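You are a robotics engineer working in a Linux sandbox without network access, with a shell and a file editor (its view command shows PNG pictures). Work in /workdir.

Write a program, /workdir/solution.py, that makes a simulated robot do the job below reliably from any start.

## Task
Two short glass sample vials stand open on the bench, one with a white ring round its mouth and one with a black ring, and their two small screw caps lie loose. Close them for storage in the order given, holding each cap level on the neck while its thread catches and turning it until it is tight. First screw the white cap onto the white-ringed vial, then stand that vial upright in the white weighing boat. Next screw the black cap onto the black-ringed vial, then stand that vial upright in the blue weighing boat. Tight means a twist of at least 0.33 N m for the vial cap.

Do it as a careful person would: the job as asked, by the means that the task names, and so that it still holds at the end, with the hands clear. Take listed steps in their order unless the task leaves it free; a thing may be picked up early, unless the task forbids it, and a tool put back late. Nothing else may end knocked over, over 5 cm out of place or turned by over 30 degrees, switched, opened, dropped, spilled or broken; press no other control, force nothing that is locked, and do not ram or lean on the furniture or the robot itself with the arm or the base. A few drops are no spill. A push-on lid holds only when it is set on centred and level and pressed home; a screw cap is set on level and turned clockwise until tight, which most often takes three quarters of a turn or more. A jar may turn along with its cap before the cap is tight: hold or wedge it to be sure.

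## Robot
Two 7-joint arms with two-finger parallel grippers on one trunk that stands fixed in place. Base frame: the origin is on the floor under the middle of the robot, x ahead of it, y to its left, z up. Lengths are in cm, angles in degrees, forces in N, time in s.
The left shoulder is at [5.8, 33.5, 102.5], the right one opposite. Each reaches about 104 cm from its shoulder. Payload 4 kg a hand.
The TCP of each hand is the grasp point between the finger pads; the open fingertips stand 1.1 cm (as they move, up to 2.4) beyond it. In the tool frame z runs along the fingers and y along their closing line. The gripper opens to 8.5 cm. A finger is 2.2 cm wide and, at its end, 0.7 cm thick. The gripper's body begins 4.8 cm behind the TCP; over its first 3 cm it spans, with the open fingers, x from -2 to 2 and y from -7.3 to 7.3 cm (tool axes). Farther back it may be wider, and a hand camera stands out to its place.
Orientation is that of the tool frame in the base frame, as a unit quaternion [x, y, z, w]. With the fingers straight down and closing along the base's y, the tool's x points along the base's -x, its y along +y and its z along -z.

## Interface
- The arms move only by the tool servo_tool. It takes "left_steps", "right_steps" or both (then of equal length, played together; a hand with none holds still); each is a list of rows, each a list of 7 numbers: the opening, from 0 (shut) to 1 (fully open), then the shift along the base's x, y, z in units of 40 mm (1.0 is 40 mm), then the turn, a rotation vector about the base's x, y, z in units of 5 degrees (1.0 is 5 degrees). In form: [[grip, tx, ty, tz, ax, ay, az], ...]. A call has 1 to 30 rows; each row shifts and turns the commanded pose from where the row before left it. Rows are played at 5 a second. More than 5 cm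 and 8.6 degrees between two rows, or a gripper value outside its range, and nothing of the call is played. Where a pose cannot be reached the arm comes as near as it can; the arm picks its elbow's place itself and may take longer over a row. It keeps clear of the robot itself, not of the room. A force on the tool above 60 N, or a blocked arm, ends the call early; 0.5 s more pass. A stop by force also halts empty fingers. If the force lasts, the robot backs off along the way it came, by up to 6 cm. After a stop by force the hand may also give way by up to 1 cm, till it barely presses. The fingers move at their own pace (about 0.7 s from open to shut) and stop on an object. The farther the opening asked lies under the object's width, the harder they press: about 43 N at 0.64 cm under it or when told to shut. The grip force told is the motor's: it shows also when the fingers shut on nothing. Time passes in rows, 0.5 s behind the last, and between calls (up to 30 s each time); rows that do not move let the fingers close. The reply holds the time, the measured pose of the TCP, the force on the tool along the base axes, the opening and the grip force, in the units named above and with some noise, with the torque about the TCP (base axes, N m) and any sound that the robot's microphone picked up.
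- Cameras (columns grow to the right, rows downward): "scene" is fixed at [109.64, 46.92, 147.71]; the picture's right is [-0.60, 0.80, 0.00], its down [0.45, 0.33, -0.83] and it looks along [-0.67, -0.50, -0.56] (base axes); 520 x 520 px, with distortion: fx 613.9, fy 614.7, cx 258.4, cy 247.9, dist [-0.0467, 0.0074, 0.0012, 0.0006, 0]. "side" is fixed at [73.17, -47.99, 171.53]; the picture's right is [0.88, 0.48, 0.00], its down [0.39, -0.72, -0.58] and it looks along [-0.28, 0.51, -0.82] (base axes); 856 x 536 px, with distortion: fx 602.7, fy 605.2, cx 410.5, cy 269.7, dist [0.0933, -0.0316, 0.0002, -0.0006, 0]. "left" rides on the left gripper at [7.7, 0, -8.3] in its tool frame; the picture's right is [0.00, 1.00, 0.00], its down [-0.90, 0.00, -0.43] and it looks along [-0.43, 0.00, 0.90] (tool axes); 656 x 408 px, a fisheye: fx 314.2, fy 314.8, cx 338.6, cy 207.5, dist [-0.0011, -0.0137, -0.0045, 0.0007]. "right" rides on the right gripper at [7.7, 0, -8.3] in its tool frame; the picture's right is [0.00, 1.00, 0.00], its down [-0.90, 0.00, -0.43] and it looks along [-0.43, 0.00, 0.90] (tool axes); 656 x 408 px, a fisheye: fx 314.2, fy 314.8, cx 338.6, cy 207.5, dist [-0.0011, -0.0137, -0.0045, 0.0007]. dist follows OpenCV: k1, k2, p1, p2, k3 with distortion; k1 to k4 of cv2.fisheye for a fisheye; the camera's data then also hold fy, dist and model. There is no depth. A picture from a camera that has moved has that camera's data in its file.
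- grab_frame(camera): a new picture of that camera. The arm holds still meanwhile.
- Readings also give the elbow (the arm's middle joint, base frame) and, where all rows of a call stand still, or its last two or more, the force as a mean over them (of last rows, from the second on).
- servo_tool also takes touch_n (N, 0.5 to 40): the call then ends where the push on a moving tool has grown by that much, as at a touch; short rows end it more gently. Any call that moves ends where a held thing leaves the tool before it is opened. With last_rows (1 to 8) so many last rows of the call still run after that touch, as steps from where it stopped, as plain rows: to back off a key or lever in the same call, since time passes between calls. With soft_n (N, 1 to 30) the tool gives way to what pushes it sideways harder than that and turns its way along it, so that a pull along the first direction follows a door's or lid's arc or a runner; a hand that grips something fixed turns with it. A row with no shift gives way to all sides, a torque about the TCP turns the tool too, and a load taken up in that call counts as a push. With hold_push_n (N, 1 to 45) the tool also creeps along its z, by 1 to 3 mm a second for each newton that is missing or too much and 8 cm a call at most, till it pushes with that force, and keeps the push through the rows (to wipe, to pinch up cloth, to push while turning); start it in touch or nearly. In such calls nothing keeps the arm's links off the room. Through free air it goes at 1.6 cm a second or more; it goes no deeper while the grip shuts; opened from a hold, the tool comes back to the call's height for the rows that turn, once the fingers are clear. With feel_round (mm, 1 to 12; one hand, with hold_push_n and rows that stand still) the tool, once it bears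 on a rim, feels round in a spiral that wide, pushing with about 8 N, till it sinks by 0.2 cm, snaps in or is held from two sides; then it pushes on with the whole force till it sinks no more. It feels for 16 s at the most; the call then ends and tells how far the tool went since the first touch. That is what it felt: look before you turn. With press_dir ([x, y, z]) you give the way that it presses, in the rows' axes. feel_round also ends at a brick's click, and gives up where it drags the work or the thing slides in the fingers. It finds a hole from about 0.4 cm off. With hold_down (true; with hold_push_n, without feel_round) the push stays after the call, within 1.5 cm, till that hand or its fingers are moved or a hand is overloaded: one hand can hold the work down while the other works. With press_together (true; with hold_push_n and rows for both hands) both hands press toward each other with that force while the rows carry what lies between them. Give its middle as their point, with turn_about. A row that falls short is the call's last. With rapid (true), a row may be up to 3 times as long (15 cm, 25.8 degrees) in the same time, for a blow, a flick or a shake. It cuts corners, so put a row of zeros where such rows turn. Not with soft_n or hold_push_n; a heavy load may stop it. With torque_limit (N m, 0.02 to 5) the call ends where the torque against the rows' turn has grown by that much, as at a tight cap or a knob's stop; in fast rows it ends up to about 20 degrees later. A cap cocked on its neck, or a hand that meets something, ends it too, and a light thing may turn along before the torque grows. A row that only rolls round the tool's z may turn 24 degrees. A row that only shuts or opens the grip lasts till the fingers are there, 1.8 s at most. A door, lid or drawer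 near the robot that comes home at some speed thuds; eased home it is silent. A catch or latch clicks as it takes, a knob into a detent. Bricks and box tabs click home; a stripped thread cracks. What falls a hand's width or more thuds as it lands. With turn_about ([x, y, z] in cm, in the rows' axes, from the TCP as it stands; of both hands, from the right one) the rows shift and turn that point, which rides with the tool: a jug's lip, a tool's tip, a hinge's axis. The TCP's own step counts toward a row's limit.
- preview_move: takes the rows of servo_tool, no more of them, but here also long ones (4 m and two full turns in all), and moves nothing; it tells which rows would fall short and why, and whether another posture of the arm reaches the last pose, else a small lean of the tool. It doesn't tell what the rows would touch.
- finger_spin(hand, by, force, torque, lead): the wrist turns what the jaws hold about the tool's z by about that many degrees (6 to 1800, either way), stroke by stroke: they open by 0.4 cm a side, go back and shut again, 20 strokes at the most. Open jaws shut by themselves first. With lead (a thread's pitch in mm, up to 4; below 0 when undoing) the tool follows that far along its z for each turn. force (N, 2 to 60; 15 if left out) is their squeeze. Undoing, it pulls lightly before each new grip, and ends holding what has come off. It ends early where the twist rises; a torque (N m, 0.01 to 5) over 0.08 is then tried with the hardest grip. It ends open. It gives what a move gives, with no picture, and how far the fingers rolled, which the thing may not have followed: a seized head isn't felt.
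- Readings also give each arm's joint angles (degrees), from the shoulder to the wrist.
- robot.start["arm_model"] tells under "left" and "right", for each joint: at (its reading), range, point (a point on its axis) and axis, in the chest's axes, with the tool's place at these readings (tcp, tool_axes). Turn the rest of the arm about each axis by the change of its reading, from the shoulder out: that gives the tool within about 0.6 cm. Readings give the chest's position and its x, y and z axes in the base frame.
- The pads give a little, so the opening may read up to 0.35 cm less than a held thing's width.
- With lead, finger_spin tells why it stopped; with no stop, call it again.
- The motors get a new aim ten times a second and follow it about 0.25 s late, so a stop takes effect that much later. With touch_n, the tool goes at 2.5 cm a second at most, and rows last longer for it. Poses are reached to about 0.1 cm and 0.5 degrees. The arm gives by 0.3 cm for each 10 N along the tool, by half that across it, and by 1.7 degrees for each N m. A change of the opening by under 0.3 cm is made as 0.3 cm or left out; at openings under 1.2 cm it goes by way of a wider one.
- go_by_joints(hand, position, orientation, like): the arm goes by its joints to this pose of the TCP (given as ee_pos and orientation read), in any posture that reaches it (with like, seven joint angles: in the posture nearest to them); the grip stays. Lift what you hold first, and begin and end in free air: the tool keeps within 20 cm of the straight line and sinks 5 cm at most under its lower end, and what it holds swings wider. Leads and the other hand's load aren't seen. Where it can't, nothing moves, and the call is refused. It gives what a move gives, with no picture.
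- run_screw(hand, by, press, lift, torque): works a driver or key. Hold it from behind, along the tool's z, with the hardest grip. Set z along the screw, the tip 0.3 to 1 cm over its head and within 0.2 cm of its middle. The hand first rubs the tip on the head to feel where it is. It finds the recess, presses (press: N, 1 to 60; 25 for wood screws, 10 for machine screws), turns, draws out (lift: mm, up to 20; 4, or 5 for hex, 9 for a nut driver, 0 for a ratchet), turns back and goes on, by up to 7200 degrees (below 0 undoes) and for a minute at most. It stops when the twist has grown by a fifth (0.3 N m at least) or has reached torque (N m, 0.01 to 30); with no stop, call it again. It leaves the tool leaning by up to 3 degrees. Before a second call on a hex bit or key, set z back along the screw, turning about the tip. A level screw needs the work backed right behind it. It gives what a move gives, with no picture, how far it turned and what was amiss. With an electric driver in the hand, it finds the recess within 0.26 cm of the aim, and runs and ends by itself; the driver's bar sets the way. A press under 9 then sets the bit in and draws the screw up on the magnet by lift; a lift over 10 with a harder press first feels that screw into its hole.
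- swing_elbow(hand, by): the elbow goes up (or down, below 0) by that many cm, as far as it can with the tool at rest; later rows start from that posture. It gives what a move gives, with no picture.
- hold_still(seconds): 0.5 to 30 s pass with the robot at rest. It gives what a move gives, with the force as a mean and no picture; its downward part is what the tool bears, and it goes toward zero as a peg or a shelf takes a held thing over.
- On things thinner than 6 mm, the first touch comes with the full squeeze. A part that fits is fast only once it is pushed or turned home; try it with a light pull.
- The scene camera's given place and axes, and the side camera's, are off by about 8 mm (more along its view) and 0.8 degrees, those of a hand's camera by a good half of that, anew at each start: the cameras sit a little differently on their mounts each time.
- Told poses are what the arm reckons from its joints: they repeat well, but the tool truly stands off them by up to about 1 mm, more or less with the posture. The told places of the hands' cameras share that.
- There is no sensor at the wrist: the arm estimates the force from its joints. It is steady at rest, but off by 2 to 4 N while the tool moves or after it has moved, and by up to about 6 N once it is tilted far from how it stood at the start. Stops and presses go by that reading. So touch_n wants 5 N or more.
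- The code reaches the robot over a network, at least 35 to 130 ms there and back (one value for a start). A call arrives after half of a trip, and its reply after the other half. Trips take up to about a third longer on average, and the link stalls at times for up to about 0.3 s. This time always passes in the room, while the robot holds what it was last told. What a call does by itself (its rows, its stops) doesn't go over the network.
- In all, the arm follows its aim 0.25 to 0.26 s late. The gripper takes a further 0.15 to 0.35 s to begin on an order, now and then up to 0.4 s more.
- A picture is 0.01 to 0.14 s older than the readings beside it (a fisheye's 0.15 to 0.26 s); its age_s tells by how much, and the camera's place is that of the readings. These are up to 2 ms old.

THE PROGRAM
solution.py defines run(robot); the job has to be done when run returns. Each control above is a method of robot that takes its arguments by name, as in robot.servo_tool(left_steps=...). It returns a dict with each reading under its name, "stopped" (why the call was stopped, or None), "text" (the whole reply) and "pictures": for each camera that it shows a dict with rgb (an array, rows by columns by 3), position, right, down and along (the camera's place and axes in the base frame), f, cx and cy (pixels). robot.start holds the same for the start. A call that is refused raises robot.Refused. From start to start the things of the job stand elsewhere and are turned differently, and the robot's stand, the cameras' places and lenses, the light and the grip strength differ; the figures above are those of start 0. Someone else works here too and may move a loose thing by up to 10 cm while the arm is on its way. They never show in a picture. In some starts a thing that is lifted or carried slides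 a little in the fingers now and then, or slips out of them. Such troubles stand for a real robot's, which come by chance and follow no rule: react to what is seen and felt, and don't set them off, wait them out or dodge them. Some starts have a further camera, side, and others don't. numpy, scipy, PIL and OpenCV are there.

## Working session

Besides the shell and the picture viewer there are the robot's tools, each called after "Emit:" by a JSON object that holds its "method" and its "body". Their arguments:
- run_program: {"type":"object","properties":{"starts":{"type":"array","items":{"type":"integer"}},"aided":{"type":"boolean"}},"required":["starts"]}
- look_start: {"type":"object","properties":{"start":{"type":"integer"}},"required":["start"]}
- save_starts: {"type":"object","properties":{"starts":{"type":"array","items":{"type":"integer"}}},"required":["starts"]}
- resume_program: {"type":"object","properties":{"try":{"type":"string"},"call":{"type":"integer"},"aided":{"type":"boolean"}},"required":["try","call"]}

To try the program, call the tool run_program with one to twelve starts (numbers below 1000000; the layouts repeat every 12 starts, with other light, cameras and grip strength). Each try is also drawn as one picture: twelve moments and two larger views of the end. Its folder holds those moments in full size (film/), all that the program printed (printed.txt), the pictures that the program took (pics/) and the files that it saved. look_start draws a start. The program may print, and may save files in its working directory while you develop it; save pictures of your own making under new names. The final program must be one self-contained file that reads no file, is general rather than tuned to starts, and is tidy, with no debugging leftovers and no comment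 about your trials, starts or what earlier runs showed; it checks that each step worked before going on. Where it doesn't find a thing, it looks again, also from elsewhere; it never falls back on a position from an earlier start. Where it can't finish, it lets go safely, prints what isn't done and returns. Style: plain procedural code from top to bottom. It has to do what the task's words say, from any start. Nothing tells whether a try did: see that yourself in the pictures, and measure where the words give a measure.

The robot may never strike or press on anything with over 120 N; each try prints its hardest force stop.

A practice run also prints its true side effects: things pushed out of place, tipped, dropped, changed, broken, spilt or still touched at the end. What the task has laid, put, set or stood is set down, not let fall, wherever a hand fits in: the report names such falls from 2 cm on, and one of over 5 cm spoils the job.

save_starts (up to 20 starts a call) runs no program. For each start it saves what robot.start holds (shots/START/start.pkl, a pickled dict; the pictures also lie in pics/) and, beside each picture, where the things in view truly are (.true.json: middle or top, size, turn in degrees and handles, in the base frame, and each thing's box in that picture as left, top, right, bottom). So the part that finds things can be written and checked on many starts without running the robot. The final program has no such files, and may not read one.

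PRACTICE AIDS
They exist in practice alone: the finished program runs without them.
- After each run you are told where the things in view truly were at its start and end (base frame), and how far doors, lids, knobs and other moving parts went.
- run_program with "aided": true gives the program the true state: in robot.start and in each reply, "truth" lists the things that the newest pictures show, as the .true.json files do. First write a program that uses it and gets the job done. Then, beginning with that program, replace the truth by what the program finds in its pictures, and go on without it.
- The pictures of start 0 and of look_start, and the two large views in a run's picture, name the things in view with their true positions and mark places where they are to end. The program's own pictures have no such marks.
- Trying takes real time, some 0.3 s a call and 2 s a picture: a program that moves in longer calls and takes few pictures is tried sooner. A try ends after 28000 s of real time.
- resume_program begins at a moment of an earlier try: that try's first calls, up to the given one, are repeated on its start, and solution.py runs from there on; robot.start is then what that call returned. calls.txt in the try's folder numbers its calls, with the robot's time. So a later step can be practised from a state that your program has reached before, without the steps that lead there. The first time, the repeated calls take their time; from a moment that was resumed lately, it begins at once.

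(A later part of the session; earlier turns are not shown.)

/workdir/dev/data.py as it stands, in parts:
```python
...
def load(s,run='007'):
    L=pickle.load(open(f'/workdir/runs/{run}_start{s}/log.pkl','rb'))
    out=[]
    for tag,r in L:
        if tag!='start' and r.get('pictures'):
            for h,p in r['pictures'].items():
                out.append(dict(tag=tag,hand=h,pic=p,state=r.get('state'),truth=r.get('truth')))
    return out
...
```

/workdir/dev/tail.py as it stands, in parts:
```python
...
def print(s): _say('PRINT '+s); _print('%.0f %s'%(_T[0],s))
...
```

```bash
cd /workdir && grep -v '^ *[0-9.]* *#[0-9]* pic' runs/008_start0/trace.txt | cut -c1-230 | sed -n 1,150p
```

```text
   0.0 > survey()
   8.1    #1 go_by l [62.04,40.03,107.04] R(0,30) w8.53 F[-0.4,-1.1,0.6] T-0.01 J[-22,16,-16,91,0,43,8]
  18.0    #2 go_by r [62.02,-8.0,107.05] R(0,30) w8.53 F[-0.1,-1.6,1.7] T0.18 J[39,24,11,80,13,51,-35]
  19.2    #3 servo l [61.92,39.97,106.94] R(0,30) w8.53 F[0.1,-0.3,-1.3] T0.02 J[-22,16,-16,92,0,43,8] | r [61.98,-7.94,106.98] R(-0,30) w8.53 F[0.5,-0.3,1.3] T-0.02 J[39,24,11,79,12,51,-35]
  21.4    #6 servo l [62.1,24.02,106.96] R(0,30) w8.53 F[-1.0,0.5,-0.7] T-0.09 J[3,17,-13,91,15,45,-22] | r [61.98,-24.06,106.98] R(-0,30) w8.53 F[0.9,-2.1,2.3] T0.24 J[19,16,9,91,4,44,-13]
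  23.7    #9 servo l [61.98,7.99,107.08] R(-0,30) w8.53 F[0.0,-1.9,-0.6] T0.03 J[25,24,-10,79,26,54,-45] | r [61.94,-39.96,106.95] R(0,30) w8.53 F[-0.8,-0.8,1.5] T0.01 J[-4,15,8,92,-11,44,17]
  23.7 > withdraw(left)
  28.1    #12 go_by l [49.97,42.0,112.0] R(0,20) w8.53 F[0.6,1.0,0.6] T-0.04 J[-34,5,-21,91,-3,64,14]
  28.1 > withdraw(right)
  30.8    #13 go_by r [50.02,-42.08,112.06] R(-0,20) w8.53 F[0.7,0.0,1.2] T0.07 J[-35,6,-22,91,-3,64,15]
  30.8   locate(blue boat,(72,0),(26,48)) = ([60.48, 2.28],0.140) [0.9s]
  30.8   locate(white boat,(72,0),(26,48)) = ([75.9, 10.32],0.149) [0.9s]
  30.8   locate(blue boat,[60.48, 2.28],4.000) = ([60.6, 1.74],0.310) [0.0s]
  30.8   locate(blue boat,[60.48, 2.28],4.000) = ([60.66, 3.9],0.322) [0.0s]
  30.8   locate(blue boat,[60.48, 2.28],4.000) = ([60.6, 0.18],0.293) [0.0s]
  30.8   locate(blue boat,[60.48, 2.28],4.000) = ([60.66, 2.64],0.284) [0.0s]
  30.8   locate(white boat,[75.9, 10.32],4.000) = ([75.66, 9.3],0.343) [0.0s]
  30.8   locate(white boat,[75.9, 10.32],4.000) = ([75.9, 11.4],0.350) [0.0s]
  30.8   locate(white boat,[75.9, 10.32],4.000) = ([75.9, 10.38],0.337) [0.0s]
  30.8   bench_height({blue boat:[60.48, 2.28],white boat:[75.9, 10.32]},88.000) = 85.829 [0.1s]
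  30.8   front_edge(85.829) = 53.200 [0.0s]
  30.8   locate(blue boat,(72,0),(26,48)) = ([60.6, 2.4],0.306) [0.9s]
  30.8   locate(white boat,(72,0),(26,48)) = ([76.68, 10.56],0.305) [0.9s]
  30.8   locate(blue boat,[60.6, 2.4],4.000) = ([60.42, 2.22],0.353) [0.0s]
  30.8   locate(blue boat,[60.6, 2.4],4.000) = ([60.66, 2.46],0.328) [0.0s]
  30.8   locate(blue boat,[60.6, 2.4],4.000) = ([60.36, 1.86],0.283) [0.0s]
  30.8   locate(blue boat,[60.6, 2.4],4.000) = ([60.6, 2.4],0.385) [0.0s]
  30.8   locate(white boat,[76.68, 10.56],4.000) = ([76.68, 10.38],0.300) [0.0s]
  30.8   locate(white boat,[76.68, 10.56],4.000) = ([76.5, 10.56],0.358) [0.0s]
  30.8   locate(white boat,[76.68, 10.56],4.000) = ([76.68, 10.5],0.328) [0.0s]
  30.8   locate(white boat,[76.68, 10.56],4.000) = ([76.74, 10.56],0.347) [0.0s]
  30.8   bench_height({blue boat:[60.6, 2.4],white boat:[76.68, 10.56]},85.829) = 85.702 [0.1s]
  30.8   front_edge(85.702) = 53.200 [0.0s]
  30.8   locate(white boat,(70.200,0),(17,46)) = ([76.68, 10.56],0.286) [0.6s]
  30.8   locate(blue boat,(70.200,0),(17,46)) = ([60.6, 2.4],0.305) [0.6s]
  30.8   locate(white vial,(70.200,0),(17,46)) = ([63.54, 26.34],0.287) [0.6s]
  30.8   locate(black vial,(70.200,0),(17,46)) = ([56.7, -28.8],0.210) [0.5s]
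  30.8   locate(white cap,(70.200,0),(17,46)) = ([67.11, 17.97],0.375) [0.3s]
  30.8   locate(black cap,(70.200,0),(17,46)) = ([67.02, -18.03],0.240) [0.6s]
  30.8   plan_capping(white) = (left,[63.54, 26.34],45.882) [0.0s]
  30.8 > grasp(left,white cap,-13.818,0)
  40.9    #14 go_by l [67.12,17.9,102.67] R(-14,0) w8.53 F[1.1,-0.3,3.3] T0.07 J[18,49,14,35,-11,97,4]
  42.8    #15 servo l [67.11,17.98,96.35] R(-14,0) w3.84 F[1.6,0.3,0.1] T0.11 J[19,49,14,47,-11,86,5]
  42.8 > look(left,white cap)
  42.8   locate(white cap,[67.11, 17.97],1.500) = ([66.84, 18.03],0.365) [0.0s]
  44.2    #17 servo l [66.8,18.08,92.35] R(-14,0) w3.84 F[0.7,-1.1,0.2] T0.13 J[19,49,14,53,-10,78,6]
  44.2 > look(left,white cap)
  44.2   locate(white cap,[66.84, 18.03],1.500) = ([66.75, 18.03],0.352) [0.0s]
  45.3    #19 servo l [66.79,18.06,91.26] R(-14,0) w3.84 F[0.0,-0.2,1.6] T-0.02 J[19,49,14,55,-10,76,6]
  46.9    #20 servo{'touch_n': 6} l [66.71,17.96,88.95] R(-14,0) w3.84 F[0.8,-0.1,1.4] T0.16 J[19,50,13,58,-11,72,6]
  47.9    #21 servo l [66.84,18.03,88.62] R(-14,0) w3.84 F[0.9,0.0,0.8] T0.0 J[19,51,13,56,-11,74,6]
  48.9    #22 servo l [66.69,18.01,88.56] R(-14,0) w3.84 F[-0.2,0.0,0.7] T0.0 J[19,50,13,58,-11,72,6]
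  49.9    #23 servo l [66.78,18.07,88.66] R(-14,0) w3.84 F[0.4,0.0,0.5] T0.13 J[19,51,13,56,-11,74,6]
  50.9    #24 servo l [66.68,18.04,88.6] R(-14,0) w3.84 F[1.0,0.5,0.7] T0.02 J[20,51,13,57,-10,73,6]
  52.9    #25 servo{'touch_n': 6} l [66.71,18.04,88.29] R(-14,0) w3.84 F[0.1,1.4,2.0] T0.15 J[19,51,13,58,-10,72,6] !! stopped in row 7 (left hand): the force on the tool changed by as much as was asked; the commanded pose now lie
  53.9    #26 servo l [66.71,18.05,88.6] R(-14,0) w3.84 F[0.6,0.9,1.0] T-0.02 J[20,51,13,57,-10,73,6]
  55.6    #27 servo l [66.71,18.05,88.59] R(-14,0) w2.39 F[0.6,1.1,1.2] T-0.02 J[19,51,13,57,-10,73,6]
  59.9    #28 servo l [63.6,26.35,95.95] R(76,0) w2.39 F[-0.6,0.3,-0.2] T-0.02 J[23,43,34,64,-23,79,-68]
  59.9 > look(left,white vial)
  59.9   locate(white vial,[63.54, 26.34],1.500) = ([63.39, 26.22],0.168) [0.0s]
  59.9 > grasp(right,white vial,45.882,70)
  65.5    #30 go_by r [57.4,20.13,103.02] R(46,70) w8.53 F[-1.6,1.9,1.5] T-0.49 J[38,36,-11,103,-8,-29,13]
  67.2    #31 servo r [57.45,20.03,91.34] R(46,70) w4.84 F[-1.4,0.9,1.9] T-0.25 J[38,50,-12,106,-3,-45,11]
  67.2 > look(right,white vial)
  67.2   locate(white vial,[63.39, 26.22],1.500) = ([63.3, 26.25],0.217) [0.0s]
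  68.6    #33 servo r [60.05,22.82,89.96] R(46,70) w4.84 F[-1.3,0.1,2.3] T-0.37 J[39,53,-11,98,-4,-41,12]
  68.6 > look(right,white vial)
  68.6   locate(white vial,[63.3, 26.25],1.500) = ([63.3, 26.25],0.198) [0.0s]
  69.7    #35 servo r [60.59,23.48,89.68] R(46,70) w4.84 F[-1.4,0.7,2.0] T-0.17 J[39,54,-11,96,-4,-40,12]
  71.3    #36 servo{'touch_n': 6} r [62.17,25.18,88.86] R(46,70) w4.8 F[-1.8,1.5,2.0] T-0.42 J[39,57,-11,91,-4,-38,12]
  72.3    #37 servo r [62.61,25.49,88.66] R(46,70) w4.8 F[-1.5,0.8,1.1] T-0.36 J[39,58,-11,90,-4,-37,12]
  74.1    #38 servo r [62.6,25.45,88.7] R(46,70) w2.65 F[-3.1,1.4,2.1] T-0.45 J[40,57,-10,90,-4,-37,12]
  74.1 > seat_cap(left,white,R(76,0))
  74.1 > look(left,white vial)
  74.1   locate(white vial,[63.3, 26.25],1.500) = ([63.45, 26.19],0.195) [0.0s]
  75.2    #40 servo l [63.45,26.23,95.09] R(76,0) w2.39 F[0.5,0.2,1.2] T0.1 J[23,43,34,65,-23,78,-68]
  77.4    #41 servo{'touch_n': 6} l [63.51,26.22,94.59] R(76,0) w2.39 F[-1.1,0.0,1.5] T0.04 J[23,44,35,66,-24,78,-67] !! stopped in row 8 (left hand): the force on the tool changed by as much as was asked; the commanded pose now l
  84.0    #42 servo{'hold_push_n': 8, 'feel_round': 4} l [63.22,26.31,93.98] R(76,0) w2.39 F[2.3,-1.1,2.2] T0.01 J[23,43,35,68,-24,76,-66] !! the left tool went since the first touch: [-0.31, 0.11, -0.58] / stopped in row 5 (left 
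  84.0 > tighten(left,[0.0, 0.0, 0.0])
  86.8    #43 servo{'torque_limit': 0.45} l [63.17,26.4,93.9] R(16,0) w2.39 F[-1.7,1.8,2.3] T0.12 J[16,41,20,67,-14,74,-13]
  88.0    #44 servo l [63.17,26.4,93.9] R(16,0) w2.39 F[-1.6,1.9,2.5] T0.12 J[16,41,20,67,-14,74,-13]
  89.6    #45 servo l [63.23,26.33,93.8] R(16,1) w3.4 F[0.9,1.2,0.7] T0.1 J[16,42,20,67,-14,74,-13]
  92.2    #46 servo l [63.22,26.3,93.94] R(76,0) w3.4 F[0.3,-1.5,1.7] T0.1 J[24,44,35,67,-24,76,-67]
  93.8    #47 servo l [63.22,26.29,93.97] R(76,0) w2.44 F[0.1,-1.7,1.9] T0.13 J[24,44,35,67,-24,76,-67]
  96.6    #48 servo{'torque_limit': 0.45} l [63.16,26.37,93.89] R(16,0) w2.44 F[-0.1,0.7,0.3] T0.16 J[17,41,20,67,-14,73,-14]
  97.8    #49 servo l [63.16,26.38,93.89] R(16,0) w2.44 F[0.1,0.8,0.3] T0.15 J[17,41,20,67,-14,73,-14]
  99.3    #50 servo l [63.21,26.3,93.89] R(16,0) w3.4 F[1.8,-0.3,0.5] T0.15 J[17,42,20,67,-14,74,-14]
 101.9    #51 servo l [63.21,26.36,93.8] R(75,1) w3.4 F[0.7,-0.6,0.7] T-0.07 J[23,43,34,68,-24,75,-66]
 102.9    #52 servo l [63.28,26.27,93.89] R(76,0) w3.4 F[0.3,0.0,0.3] T0.05 J[23,43,35,68,-24,75,-66]
 103.9    #53 servo l [63.17,26.3,93.85] R(76,1) w3.4 F[0.2,-0.6,0.1] T-0.09 J[23,43,35,68,-24,75,-66]
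 105.5    #54 servo l [63.18,26.31,93.85] R(76,1) w2.44 F[0.9,-0.8,0.5] T0.01 J[23,43,35,68,-24,75,-66]
 108.3    #55 servo{'torque_limit': 0.45} l [63.15,26.37,93.8] R(16,0) w2.44 F[-1.5,1.9,1.8] T0.07 J[16,42,20,67,-14,74,-13]
 109.5    #56 servo l [63.15,26.37,93.8] R(16,0) w2.44 F[-1.4,1.9,1.7] T0.08 J[16,42,20,67,-14,74,-13]
 111.2    #57 servo l [63.22,26.33,93.79] R(16,0) w3.44 F[0.3,0.7,1.6] T0.05 J[16,42,20,67,-14,74,-14]
 113.7    #58 servo l [63.14,26.32,93.72] R(76,0) w3.44 F[0.3,1.3,1.7] T0.09 J[23,43,34,68,-24,75,-66]
 114.8    #59 servo l [63.29,26.31,93.83] R(76,1) w3.44 F[0.7,0.5,1.8] T-0.02 J[23,43,34,68,-24,75,-66]
 115.7    #60 servo l [63.2,26.31,93.78] R(75,0) w3.44 F[0.2,0.7,0.5] T0.13 J[23,44,34,67,-24,76,-66]
 117.3    #61 servo l [63.21,26.31,93.78] R(75,0) w2.39 F[0.7,0.4,0.4] T0.06 J[23,44,34,67,-24,76,-66]
 120.1    #62 servo{'torque_limit': 0.45} l [63.15,26.4,93.72] R(16,0) w2.39 F[-2.1,1.6,5.6] T0.08 J[16,42,19,67,-13,73,-14]
 121.3    #63 servo l [63.15,26.4,93.72] R(16,0) w2.39 F[-1.9,1.8,5.8] T0.08 J[16,42,20,67,-13,73,-14]
 123.0    #64 servo l [63.21,26.29,93.68] R(16,0) w3.4 F[-0.3,0.4,2.1] T-0.06 J[16,42,20,67,-13,73,-14]
 125.6    #65 servo l [63.14,26.3,93.68] R(76,1) w3.4 F[-0.2,-0.7,1.5] T-0.01 J[23,43,34,68,-24,75,-66]
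 126.6    #66 servo l [63.26,26.34,93.73] R(76,0) w3.4 F[-0.3,-1.3,1.6] T0.13 J[23,44,34,68,-24,76,-67]
 128.2    #67 servo l [63.26,26.34,93.73] R(76,0) w2.39 F[-0.3,-1.4,1.8] T0.11 J[23,44,34,68,-24,76,-67]
 130.0    #68 servo{'torque_limit': 0.45} l [63.23,26.29,93.71] R(51,0) w2.39 F[1.2,0.6,2.6] T-0.31 J[20,43,28,67,-19,74,-44] !! stopped in row 5 (left hand): the torque grew by the amount asked; the commanded pose is now the meas
 131.2    #69 servo l [63.23,26.29,93.71] R(51,0) w2.39 F[1.4,0.1,1.8] T-0.33 J[20,43,28,67,-19,74,-44]
 132.8    #70 servo l [63.23,26.29,93.71] R(52,0) w3.4 F[2.5,0.1,1.7] T-0.01 J[20,43,28,67,-20,74,-45]
 134.4    #71 servo l [63.2,26.29,93.62] R(76,0) w3.4 F[0.0,-0.6,0.5] T0.13 J[23,43,33,68,-23,75,-66]
 135.4    #72 servo l [63.31,26.35,93.74] R(76,0) w3.4 F[-0.4,0.2,0.1] T0.14 J[23,43,33,68,-23,75,-66]
 136.4    #73 servo l [63.22,26.32,93.63] R(76,0) w3.4 F[0.2,0.4,1.1] T0.11 J[23,43,34,68,-23,75,-67]
 138.0    #74 servo l [63.23,26.27,93.67] R(76,0) w2.39 F[2.8,0.8,1.3] T0.08 J[23,43,34,68,-23,75,-67]
 139.1    #75 servo{'torque_limit': 0.45} l [63.26,26.29,93.68] R(71,0) w2.39 F[1.5,-0.8,1.5] T-0.43 J[22,43,32,68,-22,74,-63] !! stopped in row 3 (left hand): the torque grew by the amount asked; the commanded pose is now the mea
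 140.2    #76 servo l [63.27,26.31,93.68] R(71,0) w2.39 F[1.0,-0.5,1.3] T-0.43 J[22,43,32,68,-22,74,-63]
 141.8    #77 servo l [63.27,26.31,93.68] R(72,0) w3.4 F[0.8,-0.3,0.8] T0.05 J[22,43,32,68,-22,75,-64]
 142.8    #78 servo l [63.21,26.25,93.68] R(76,0) w3.4 F[0.7,-0.6,1.3] T0.0 J[23,43,33,68,-23,75,-67]
 143.8    #79 servo l [63.29,26.32,93.69] R(76,0) w3.4 F[1.0,-1.2,1.2] T-0.01 J[22,43,33,67,-23,75,-67]
 144.8    #80 servo l [63.14,26.33,93.65] R(76,1) w3.4 F[0.2,-1.2,1.0] T0.04 J[23,43,33,69,-23,74,-67]
 145.8    #81 servo l [63.24,26.33,93.68] R(76,0) w3.4 F[-0.2,-0.3,1.9] T0.01 J[22,43,33,68,-23,75,-67]
 147.6    #82 servo l [63.26,26.32,93.71] R(76,0) w2.39 F[0.5,-0.8,2.2] T0.01 J[22,43,33,68,-23,75,-67]
 148.7    #83 servo{'torque_limit': 0.45} l [63.33,26.35,93.71] R(70,0) w2.39 F[-1.5,0.3,2.4] T-0.37 J[22,43,32,67,-22,75,-62] !! stopped in row 3 (left hand): the torque grew by the amount asked; the commanded pose is now the mea
 149.9    #84 servo l [63.33,26.38,93.7] R(71,0) w2.39 F[-1.6,0.6,2.1] T-0.41 J[22,43,32,67,-22,75,-62]
 151.4    #85 servo l [63.33,26.38,93.7] R(71,0) w3.4 F[-1.1,0.0,2.0] T-0.04 J[22,43,32,67,-22,75,-63]
 152.4    #86 servo l [63.14,26.27,93.7] R(76,0) w3.4 F[-0.1,1.1,0.8] T0.15 J[23,43,33,68,-23,75,-67]
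 153.4    #87 servo l [63.23,26.33,93.58] R(76,0) w3.4 F[-0.1,0.9,1.6] T0.08 J[22,43,33,68,-23,75,-67]
 154.4    #88 servo l [63.21,26.3,93.73] R(76,1) w3.4 F[0.7,1.0,1.7] T0.0 J[23,43,33,69,-23,74,-67]
 156.1    #89 servo l [63.23,26.3,93.74] R(76,1) w2.44 F[1.4,1.1,1.4] T-0.04 J[23,43,33,69,-23,74,-67]
 157.0    #90 servo{'torque_limit': 0.45} l [63.3,26.35,93.76] R(73,1) w2.39 F[0.8,1.7,3.1] T-0.36 J[22,43,32,68,-22,74,-64] !! stopped in row 2 (left hand): the torque grew by the amount asked; the commanded pose is now the measu
 158.2    #91 servo l [63.29,26.36,93.76] R(73,1) w2.39 F[0.6,2.0,2.0] T-0.4 J[22,43,32,68,-22,74,-64]
 159.8    #92 servo l [63.28,26.31,93.77] R(74,1) w3.4 F[0.7,1.2,2.2] T-0.01 J[22,43,32,68,-22,74,-65]
 160.8    #93 servo l [63.2,26.24,93.65] R(76,0) w3.4 F[0.9,1.9,1.5] T0.03 J[22,43,33,68,-23,75,-67]
 161.8    #94 servo l [63.2,26.39,93.68] R(76,1) w3.4 F[0.5,0.6,2.4] T0.0 J[22,43,32,68,-23,75,-67]
 162.8    #95 servo l [63.31,26.31,93.69] R(76,0) w3.4 F[1.3,0.7,2.0] T0.08 J[22,43,33,68,-23,75,-68]
 163.8    #96 servo l [63.19,26.26,93.69] R(76,1) w3.4 F[0.7,0.0,2.4] T0.08 J[22,43,32,68,-23,75,-67]
 165.6    #97 servo l [63.23,26.25,93.7] R(76,1) w2.39 F[2.1,-0.5,2.5] T0.0 J[22,43,32,68,-23,74,-67]
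 166.6    #98 servo{'torque_limit': 0.45} l [63.23,26.25,93.7] R(71,1) w2.39 F[1.0,0.4,1.7] T-0.32 J[22,43,31,68,-22,74,-63] !! stopped in row 3 (left hand): the torque grew by the amount asked; the commanded pose is now the measu
 167.8    #99 servo l [63.22,26.29,93.7] R(71,1) w2.39 F[0.4,0.9,1.7] T-0.35 J[22,43,31,68,-22,74,-63]
 169.4    #100 servo l [63.22,26.29,93.7] R(72,1) w3.4 F[0.2,-0.1,1.5] T0.0 J[22,43,31,68,-22,74,-64]
 170.4    #101 servo l [63.22,26.29,93.66] R(76,0) w3.4 F[0.0,0.0,0.2] T-0.01 J[22,43,32,68,-22,75,-68]
 172.2    #102 servo l [63.23,26.29,93.67] R(76,0) w2.39 F[0.4,0.1,0.8] T-0.01 J[22,43,32,68,-22,75,-68]
 173.2    #103 servo{'torque_limit': 0.45} l [63.25,26.25,93.68] R(73,0) w2.39 F[-0.1,-0.7,1.2] T-0.35 J[22,43,32,68,-22,75,-65] !! stopped in row 2 (left hand): the torque grew by the amount asked; the commanded pose is now the m
 174.4    #104 servo l [63.24,26.28,93.68] R(73,0) w2.39 F[-0.2,-0.7,0.9] T-0.37 J[22,43,32,68,-22,75,-65]
 176.0    #105 servo l [63.24,26.28,93.67] R(73,0) w3.4 F[0.0,-1.3,0.4] T0.03 J[22,43,32,68,-22,75,-65]
 177.0    #106 servo l [63.24,26.28,93.66] R(76,0) w3.4 F[-0.2,-0.3,0.4] T0.04 J[22,43,32,68,-22,75,-68]
 178.9    #107 servo l [63.24,26.29,93.67] R(76,1) w2.39 F[-0.5,-1.3,1.2] T0.06 J[22,43,32,68,-22,74,-67]
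 180.1    #108 servo{'torque_limit': 0.45} l [63.26,26.39,93.65] R(66,0) w2.39 F[0.0,1.6,2.0] T-0.19 J[21,43,30,68,-21,74,-59] !! stopped in row 3 (left hand): the torque grew by the amount asked; the commanded pose is now the mea
 181.3    #109 servo l [63.28,26.39,93.65] R(66,0) w2.39 F[-0.1,1.5,1.6] T-0.22 J[21,43,30,68,-21,74,-59]
 182.9    #110 servo l [63.27,26.39,93.65] R(67,0) w3.4 F[-0.2,1.3,1.5] T-0.03 J[21,43,30,68,-21,74,-59]
 184.1    #111 servo l [63.22,26.34,93.65] R(76,0) w3.4 F[0.5,0.3,1.2] T-0.02 J[22,43,32,68,-22,75,-67]
 185.7    #112 servo l [63.23,26.34,93.66] R(76,0) w2.44 F[0.5,0.1,1.1] T0.0 J[22,43,32,68,-22,75,-67]
 186.6    #113 servo{'torque_limit': 0.45} l [63.27,26.32,93.68] R(72,0) w2.39 F[0.3,2.5,2.0] T-0.49 J[22,43,31,68,-21,75,-65] !! stopped in row 2 (left hand): the torque grew by the amount asked; the commanded pose is now the mea
```

```bash
cd /workdir && python3 - <<'E'
import pickle
L=pickle.load(open('runs/008_start0/log.pkl','rb'))
for i in(25,42,68):
    print(i,[l for l in L[i-1][2]['text'].split('\n') if not l.startswith(('left_','right_','chest','time','left joints','right joints'))])
E
grep -n -A22 'PRINT Setback: the cap' runs/008_start0/trace.txt | cut -c1-200; grep 'torque_limit' runs/008_start0/trace.txt | awk '{print $6,$9}' | tr '\n' ' '; echo; grep 'torque_limit' runs/008_start2/trace.txt | awk '{print $6,$9}' | head -20| tr '\n' ' '; grep -v '#' runs/008_start2/trace.txt | grep -v 'locate.*4.000' | head -60 | cut -c1-150
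```

```text
25 ["stopped in row 7 (left hand): the force on the tool changed by as much as was asked; the commanded pose now lies on the row's line, as far along as the tool got"]
42 ['the left tool went since the first touch: [-0.31, 0.11, -0.58]', 'stopped in row 5 (left hand): it sank and bears again, or is held from two sides; the commanded pose is now the measured one']
68 ['stopped in row 5 (left hand): the torque grew by the amount asked; the commanded pose is now the measured one']
368: 470.8 PRINT Setback: the cap does not get tight.
369- 470.8 > clear_hands()
370- 473.2    #319 servo r [61.19,24.35,88.73] R(11,70) w4.8 F[-1.3,0.1,1.8] T-0.06 J[63,60,4,81,-67,-44,35]
371- 473.2 > withdraw(right)
372- 475.6    #320 servo r [54.73,22.79,102.92] R(12,70) w4.8 F[-1.2,-1.8,3.8] T0.16 J[68,42,2,89,-80,-46,51]
373- 482.2    #321 go_by r [49.98,-42.07,109.98] R(0,20) w4.8 F[0.4,-1.5,0.0] T0.12 J[-40,6,-28,94,-2,61,14]
374- 484.2    #322 servo l [63.28,26.29,93.12] R(76,0) w4.76 F[0.2,-0.7,2.0] T0.07 J[18,42,22,68,-16,72,-72]
375- 484.2 > withdraw(left)
376- 486.0    #323 servo l [63.3,26.38,103.03] R(76,0) w4.76 F[0.1,-0.6,0.3] T0.03 J[16,39,23,55,-14,88,-74]
377- 491.1    #324 go_by l [49.98,42.04,109.94] R(0,20) w4.76 F[1.9,-0.6,0.2] T0.18 J[-39,6,-26,94,-2,60,14]
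378- 491.1 > survey()
379- 493.0    #325 go_by l [62.03,39.98,105.0] R(0,30) w4.76 F[1.1,-1.3,0.3] T0.06 J[-22,17,-15,94,1,40,8]
380- 497.2    #326 go_by r [61.96,-7.97,104.98] R(0,30) w4.8 F[0.3,-2.1,3.0] T0.25 J[38,24,10,82,14,48,-37]
381- 498.4    #327 servo l [62.07,40.06,104.91] R(0,30) w8.53 F[0.3,-1.2,-0.1] T0.11 J[-22,17,-15,94,1,40,8] | r [62.02,-8.07,104.97] R(-0,30) w8.53 F[0.4,-2.2,2.2] T0.13 J[38,25,10,82,14,48,-37]
382- 498.4    #328 pic left vial[62.3,24.6,89.0] boat[76.6,10.6,87.0] vial[56.7,-28.8,89.0] boat[60.3,2.4,87.0] cap[62.3,24.6,91.7] cap[67.0,-18.0,86.6] cap[85.0,70.8,92.0] vial[85.0,70.8,89.3]
383- 498.4    #329 pic right vial[62.3,24.6,89.0] boat[76.6,10.6,87.0] vial[56.7,-28.8,89.0] boat[60.3,2.4,87.0] cap[62.3,24.6,91.7] cap[67.0,-18.0,86.6] cap[85.0,70.8,92.0] vial[85.0,70.8,89.3]
384- 500.6    #330 servo l [61.97,23.92,105.0] R(-0,30) w8.53 F[0.1,0.2,0.7] T0.0 J[4,17,-11,94,15,41,-22] | r [62.01,-23.99,105.02] R(-0,30) w8.53 F[0.1,0.6,1.3] T0.03 J[18,17,7,94,5,40,-14]
385- 500.6    #331 pic left vial[62.3,24.6,89.0] boat[76.6,10.6,87.0] vial[56.7,-28.8,89.0] boat[60.3,2.4,87.0] cap[62.3,24.6,91.7] cap[67.0,-18.0,86.6]
386- 500.6    #332 pic right vial[62.3,24.6,89.0] boat[76.6,10.6,87.0] vial[56.7,-28.8,89.0] boat[60.3,2.4,87.0] cap[62.3,24.6,91.7] cap[67.0,-18.0,86.6]
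387- 502.8    #333 servo l [62.03,7.99,104.92] R(-0,30) w8.53 F[-0.2,-1.7,-0.4] T0.13 J[26,25,-8,82,25,50,-45] | r [62.03,-40.0,104.89] R(-0,30) w8.53 F[-0.9,-0.6,0.6] T0.03 J[-7,16,4,94,-10,40,17]
388- 502.8    #334 pic left vial[62.3,24.6,89.0] boat[76.6,10.6,87.0] vial[56.7,-28.8,89.0] boat[60.3,2.4,87.0] cap[62.3,24.6,91.7] cap[67.0,-18.0,86.6]
389- 502.8    #335 pic right vial[62.3,24.6,89.0] boat[76.6,10.6,87.0] vial[56.7,-28.8,89.0] boat[60.3,2.4,87.0] cap[62.3,24.6,91.7] cap[67.0,-18.0,86.6]
390- 502.8 > withdraw(left)
[63.17,26.4,93.9] F[-1.7,1.8,2.3] [63.16,26.37,93.89] F[-0.1,0.7,0.3] [63.15,26.37,93.8] F[-1.5,1.9,1.8] [63.15,26.4,93.72] F[-2.1,1.6,5.6] [63.23,26.29,93.71] F[1.2,0.6,2.6] [63.26,26.29,93.68] F[1.5,-0.8,1.5] [63.33,26.35,93.71] F[-1.5,0.3,2.4] [63.3,26.35,93.76] F[0.8,1.7,3.1] [63.23,26.25,93.7] F[1.0,0.4,1.7] [63.25,26.25,93.68] F[-0.1,-0.7,1.2] [63.26,26.39,93.65] F[0.0,1.6,2.0] [63.27,26.32,93.68] F[0.3,2.5,2.0] [63.28,26.38,93.6] F[-0.1,0.7,1.6] [63.29,26.35,93.59] F[1.2,0.6,1.5] [63.19,26.31,93.6] F[0.1,0.8,3.0] [63.23,26.3,93.62] F[-0.2,1.1,1.4] [63.22,26.28,93.65] F[-0.6,-0.7,2.2] [63.22,26.29,93.66] F[-0.8,0.3,1.7] [63.19,26.3,93.61] F[0.5,0.0,1.7] [63.17,26.31,93.68] F[-0.3,0.8,1.4] [63.22,26.35,93.65] F[1.1,3.0,2.4] [63.19,26.36,93.63] F[-1.0,-0.1,1.3] [63.23,26.3,93.64] F[-0.9,0.3,0.9] [63.24,26.29,93.62] F[-0.3,1.2,1.1] [63.21,26.3,93.63] F[-0.4,2.5,1.7] [63.19,26.25,93.69] F[0.4,1.1,2.2] [63.24,26.32,93.62] F[0.1,0.3,1.2] [63.26,26.29,93.61] F[1.0,1.0,0.7] [63.24,26.33,93.56] F[1.6,0.6,1.5] [63.23,26.41,93.61] F[0.5,0.9,2.1] [63.12,26.38,93.53] F[-0.8,1.2,0.6] [63.15,26.41,93.63] F[0.9,1.0,1.6] [63.16,26.41,93.55] F[0.0,0.1,1.0] [63.24,26.39,93.53] F[0.0,0.5,1.5] [63.25,26.35,93.53] F[-0.4,1.4,1.9] [63.31,26.35,93.55] F[-0.2,2.0,0.7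] [63.22,26.39,93.54] F[0.9,1.8,1.7] [63.17,26.44,93.61] F[0.9,2.5,1.1] [63.69,26.79,93.61] F[0.3,0.8,1.4] [63.47,26.62,93.52] F[1.1,0.4,2.0] [63.54,26.46,93.36] F[5.8,2.2,1.0] [63.51,26.48,93.32] F[5.4,2.2,-0.5] [63.54,26.43,93.25] F[6.1,1.8,1.2] [63.56,26.4,93.26] F[0.0,-0.5,1.7] [63.53,26.22,93.16] F[5.0,0.5,1.2] 
[67.27,14.14,93.94] F[-1.6,-0.1,2.5] [67.27,14.11,93.85] F[-0.1,-2.6,2.6] [67.24,14.11,93.79] F[0.0,1.6,2.2] [67.26,14.13,93.83] F[0.2,-1.5,1.6] [67.27,14.13,93.72] F[0.4,-0.9,-0.1] [67.29,14.15,93.73] F[0.5,0.2,-0.8] [67.25,14.16,93.73] F[1.0,0.7,0.4] [67.29,14.19,93.73] F[0.8,-0.8,0.3] [67.28,14.16,93.67] F[1.1,-1.3,-1.3] [67.26,14.14,93.67] F[0.1,0.1,-0.6] [67.31,14.21,93.7] F[-0.3,-1.7,-0.7] [67.27,14.19,93.69] F[-1.0,-0.4,-0.4] [67.28,14.16,93.69] F[-0.1,-0.3,-0.4] [67.33,14.16,93.68] F[-0.3,0.2,1.6] [67.28,14.1,93.65] F[-1.7,-0.1,0.4] [67.32,14.1,93.68] F[-0.2,0.8,0.0] [67.3,14.15,93.61] F[1.4,0.8,0.8] [67.27,14.17,93.63] F[-0.4,0.1,-0.5] [67.32,14.12,93.64] F[0.3,-0.9,-0.4] [67.22,14.17,93.63] F[-0.1,0.3,-0.9]    0.0 > survey()
  23.0 > withdraw(left)
  27.5 > withdraw(right)
  30.1   locate(blue boat,(72,0),(26,48)) = ([77.16, -25.38],0.163) [0.9s]
  30.1   locate(white boat,(72,0),(26,48)) = ([78.54, -8.76],0.147) [0.8s]
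  30.1   bench_height({blue boat:[77.16, -25.38],white boat:[78.54, -8.76]},88.000) = 86.129 [0.1s]
  30.1   front_edge(86.129) = 58.200 [0.0s]
  30.1   locate(blue boat,(72,0),(26,48)) = ([78.06, -25.56],0.303) [0.9s]
  30.1   locate(white boat,(72,0),(26,48)) = ([79.2, -9.0],0.365) [0.9s]
  30.1   bench_height({blue boat:[78.06, -25.56],white boat:[79.2, -9.0]},86.129) = 85.904 [0.1s]
  30.1   front_edge(85.904) = 58.200 [0.0s]
  30.1   locate(white boat,(75.200,0),(17,46)) = ([79.28, -9.0],0.365) [0.6s]
  30.1   locate(blue boat,(75.200,0),(17,46)) = ([78.14, -25.5],0.300) [0.6s]
  30.1   locate(white vial,(75.200,0),(17,46)) = ([79.43, 0.09],0.273) [0.5s]
  30.1   locate(black vial,(75.200,0),(17,46)) = ([68.51, 1.98],0.185) [0.5s]
  30.1   locate(white cap,(75.200,0),(17,46)) = ([72.17, 17.97],0.386) [0.3s]
  30.1   locate(black cap,(75.200,0),(17,46)) = ([72.08, -18.03],0.305) [0.6s]
  30.1   plan_capping(white) = (left,[67.2, 14.0],37.523) [0.0s]
  30.1 > carry(white vial,[67.2, 14.0])
  30.1   best_carry(white vial,[67.2, 14.0]) = (1.250,(left,25,-24.141,-17.247)) [0.0s]
  30.1 > grasp(left,white vial,-24.141,25)
  41.8 > look(left,white vial)
  41.8   locate(white vial,[79.43, 0.09],1.500) = ([79.43, 0.09],0.320) [0.0s]
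  43.1 > look(left,white vial)
  43.1   locate(white vial,[79.43, 0.09],1.500) = ([79.34, 0.03],0.332) [0.0s]
  55.2 > set_down(left,[67.2, 14.0],R(-17,25))
  62.6 > withdraw(left)
  68.6 > survey()
  79.9 > withdraw(left)
  84.3 > withdraw(right)
  87.2   locate(white boat,(75.200,0),(17,46)) = ([79.16, -8.88],0.341) [0.6s]
  87.2   locate(blue boat,(75.200,0),(17,46)) = ([78.02, -25.44],0.311) [0.6s]
  87.2   locate(white vial,(75.200,0),(17,46)) = ([67.31, 13.98],0.250) [0.6s]
  87.2   locate(black vial,(75.200,0),(17,46)) = ([68.39, 2.01],0.197) [0.6s]
  87.2   locate(white cap,(75.200,0),(17,46)) = ([72.2, 17.91],0.364) [0.3s]
  87.2   locate(black cap,(75.200,0),(17,46)) = ([71.9, -17.88],0.317) [0.6s]
  87.2   plan_capping(white) = (left,[67.31, 13.98],37.462) [0.0s]
  87.2 > carry(white cap,[69.2, 20.0])
  87.2   best_carry(white cap,[69.2, 20.0]) = (1.750,(left,5,17.159,48.377)) [0.0s]
  87.2 > grasp(left,white cap,17.159,5)
  95.4 > look(left,white cap)
  95.4   locate(white cap,[72.2, 17.91],1.500) = ([71.99, 17.97],0.424) [0.0s]
  96.7 > look(left,white cap)
  96.7   locate(white cap,[71.99, 17.97],1.500) = ([71.93, 17.97],0.392) [0.0s]
 109.5 > set_down(left,[69.2, 20.0],R(48,5))
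 116.6 > withdraw(left)
 122.9 > survey()
 134.9 > withdraw(left)
 139.3 > withdraw(right)
 142.2   locate(white boat,(75.200,0),(17,46)) = ([79.4, -8.94],0.350) [0.6s]
 142.2   locate(blue boat,(75.200,0),(17,46)) = ([78.26, -25.5],0.293) [0.5s]
 142.2   locate(white vial,(75.200,0),(17,46)) = ([67.37, 13.98],0.281) [0.5s]
 142.2   locate(black vial,(75.200,0),(17,46)) = ([68.54, 1.98],0.226) [0.5s]
 142.2   locate(white cap,(75.200,0),(17,46)) = ([69.47, 20.13],0.416) [0.3s]
 142.2   locate(black cap,(75.200,0),(17,46)) = ([72.14, -17.94],0.317) [0.5s]
 142.2   plan_capping(white) = (left,[67.37, 13.98],37.435) [0.0s]
 142.2 > grasp(left,white cap,33.537,0)
 150.4 > look(left,white cap)
 150.4   locate(white cap,[69.47, 20.13],1.500) = ([69.32, 20.16],0.413) [0.0s]
 151.7 > look(left,white cap)
```

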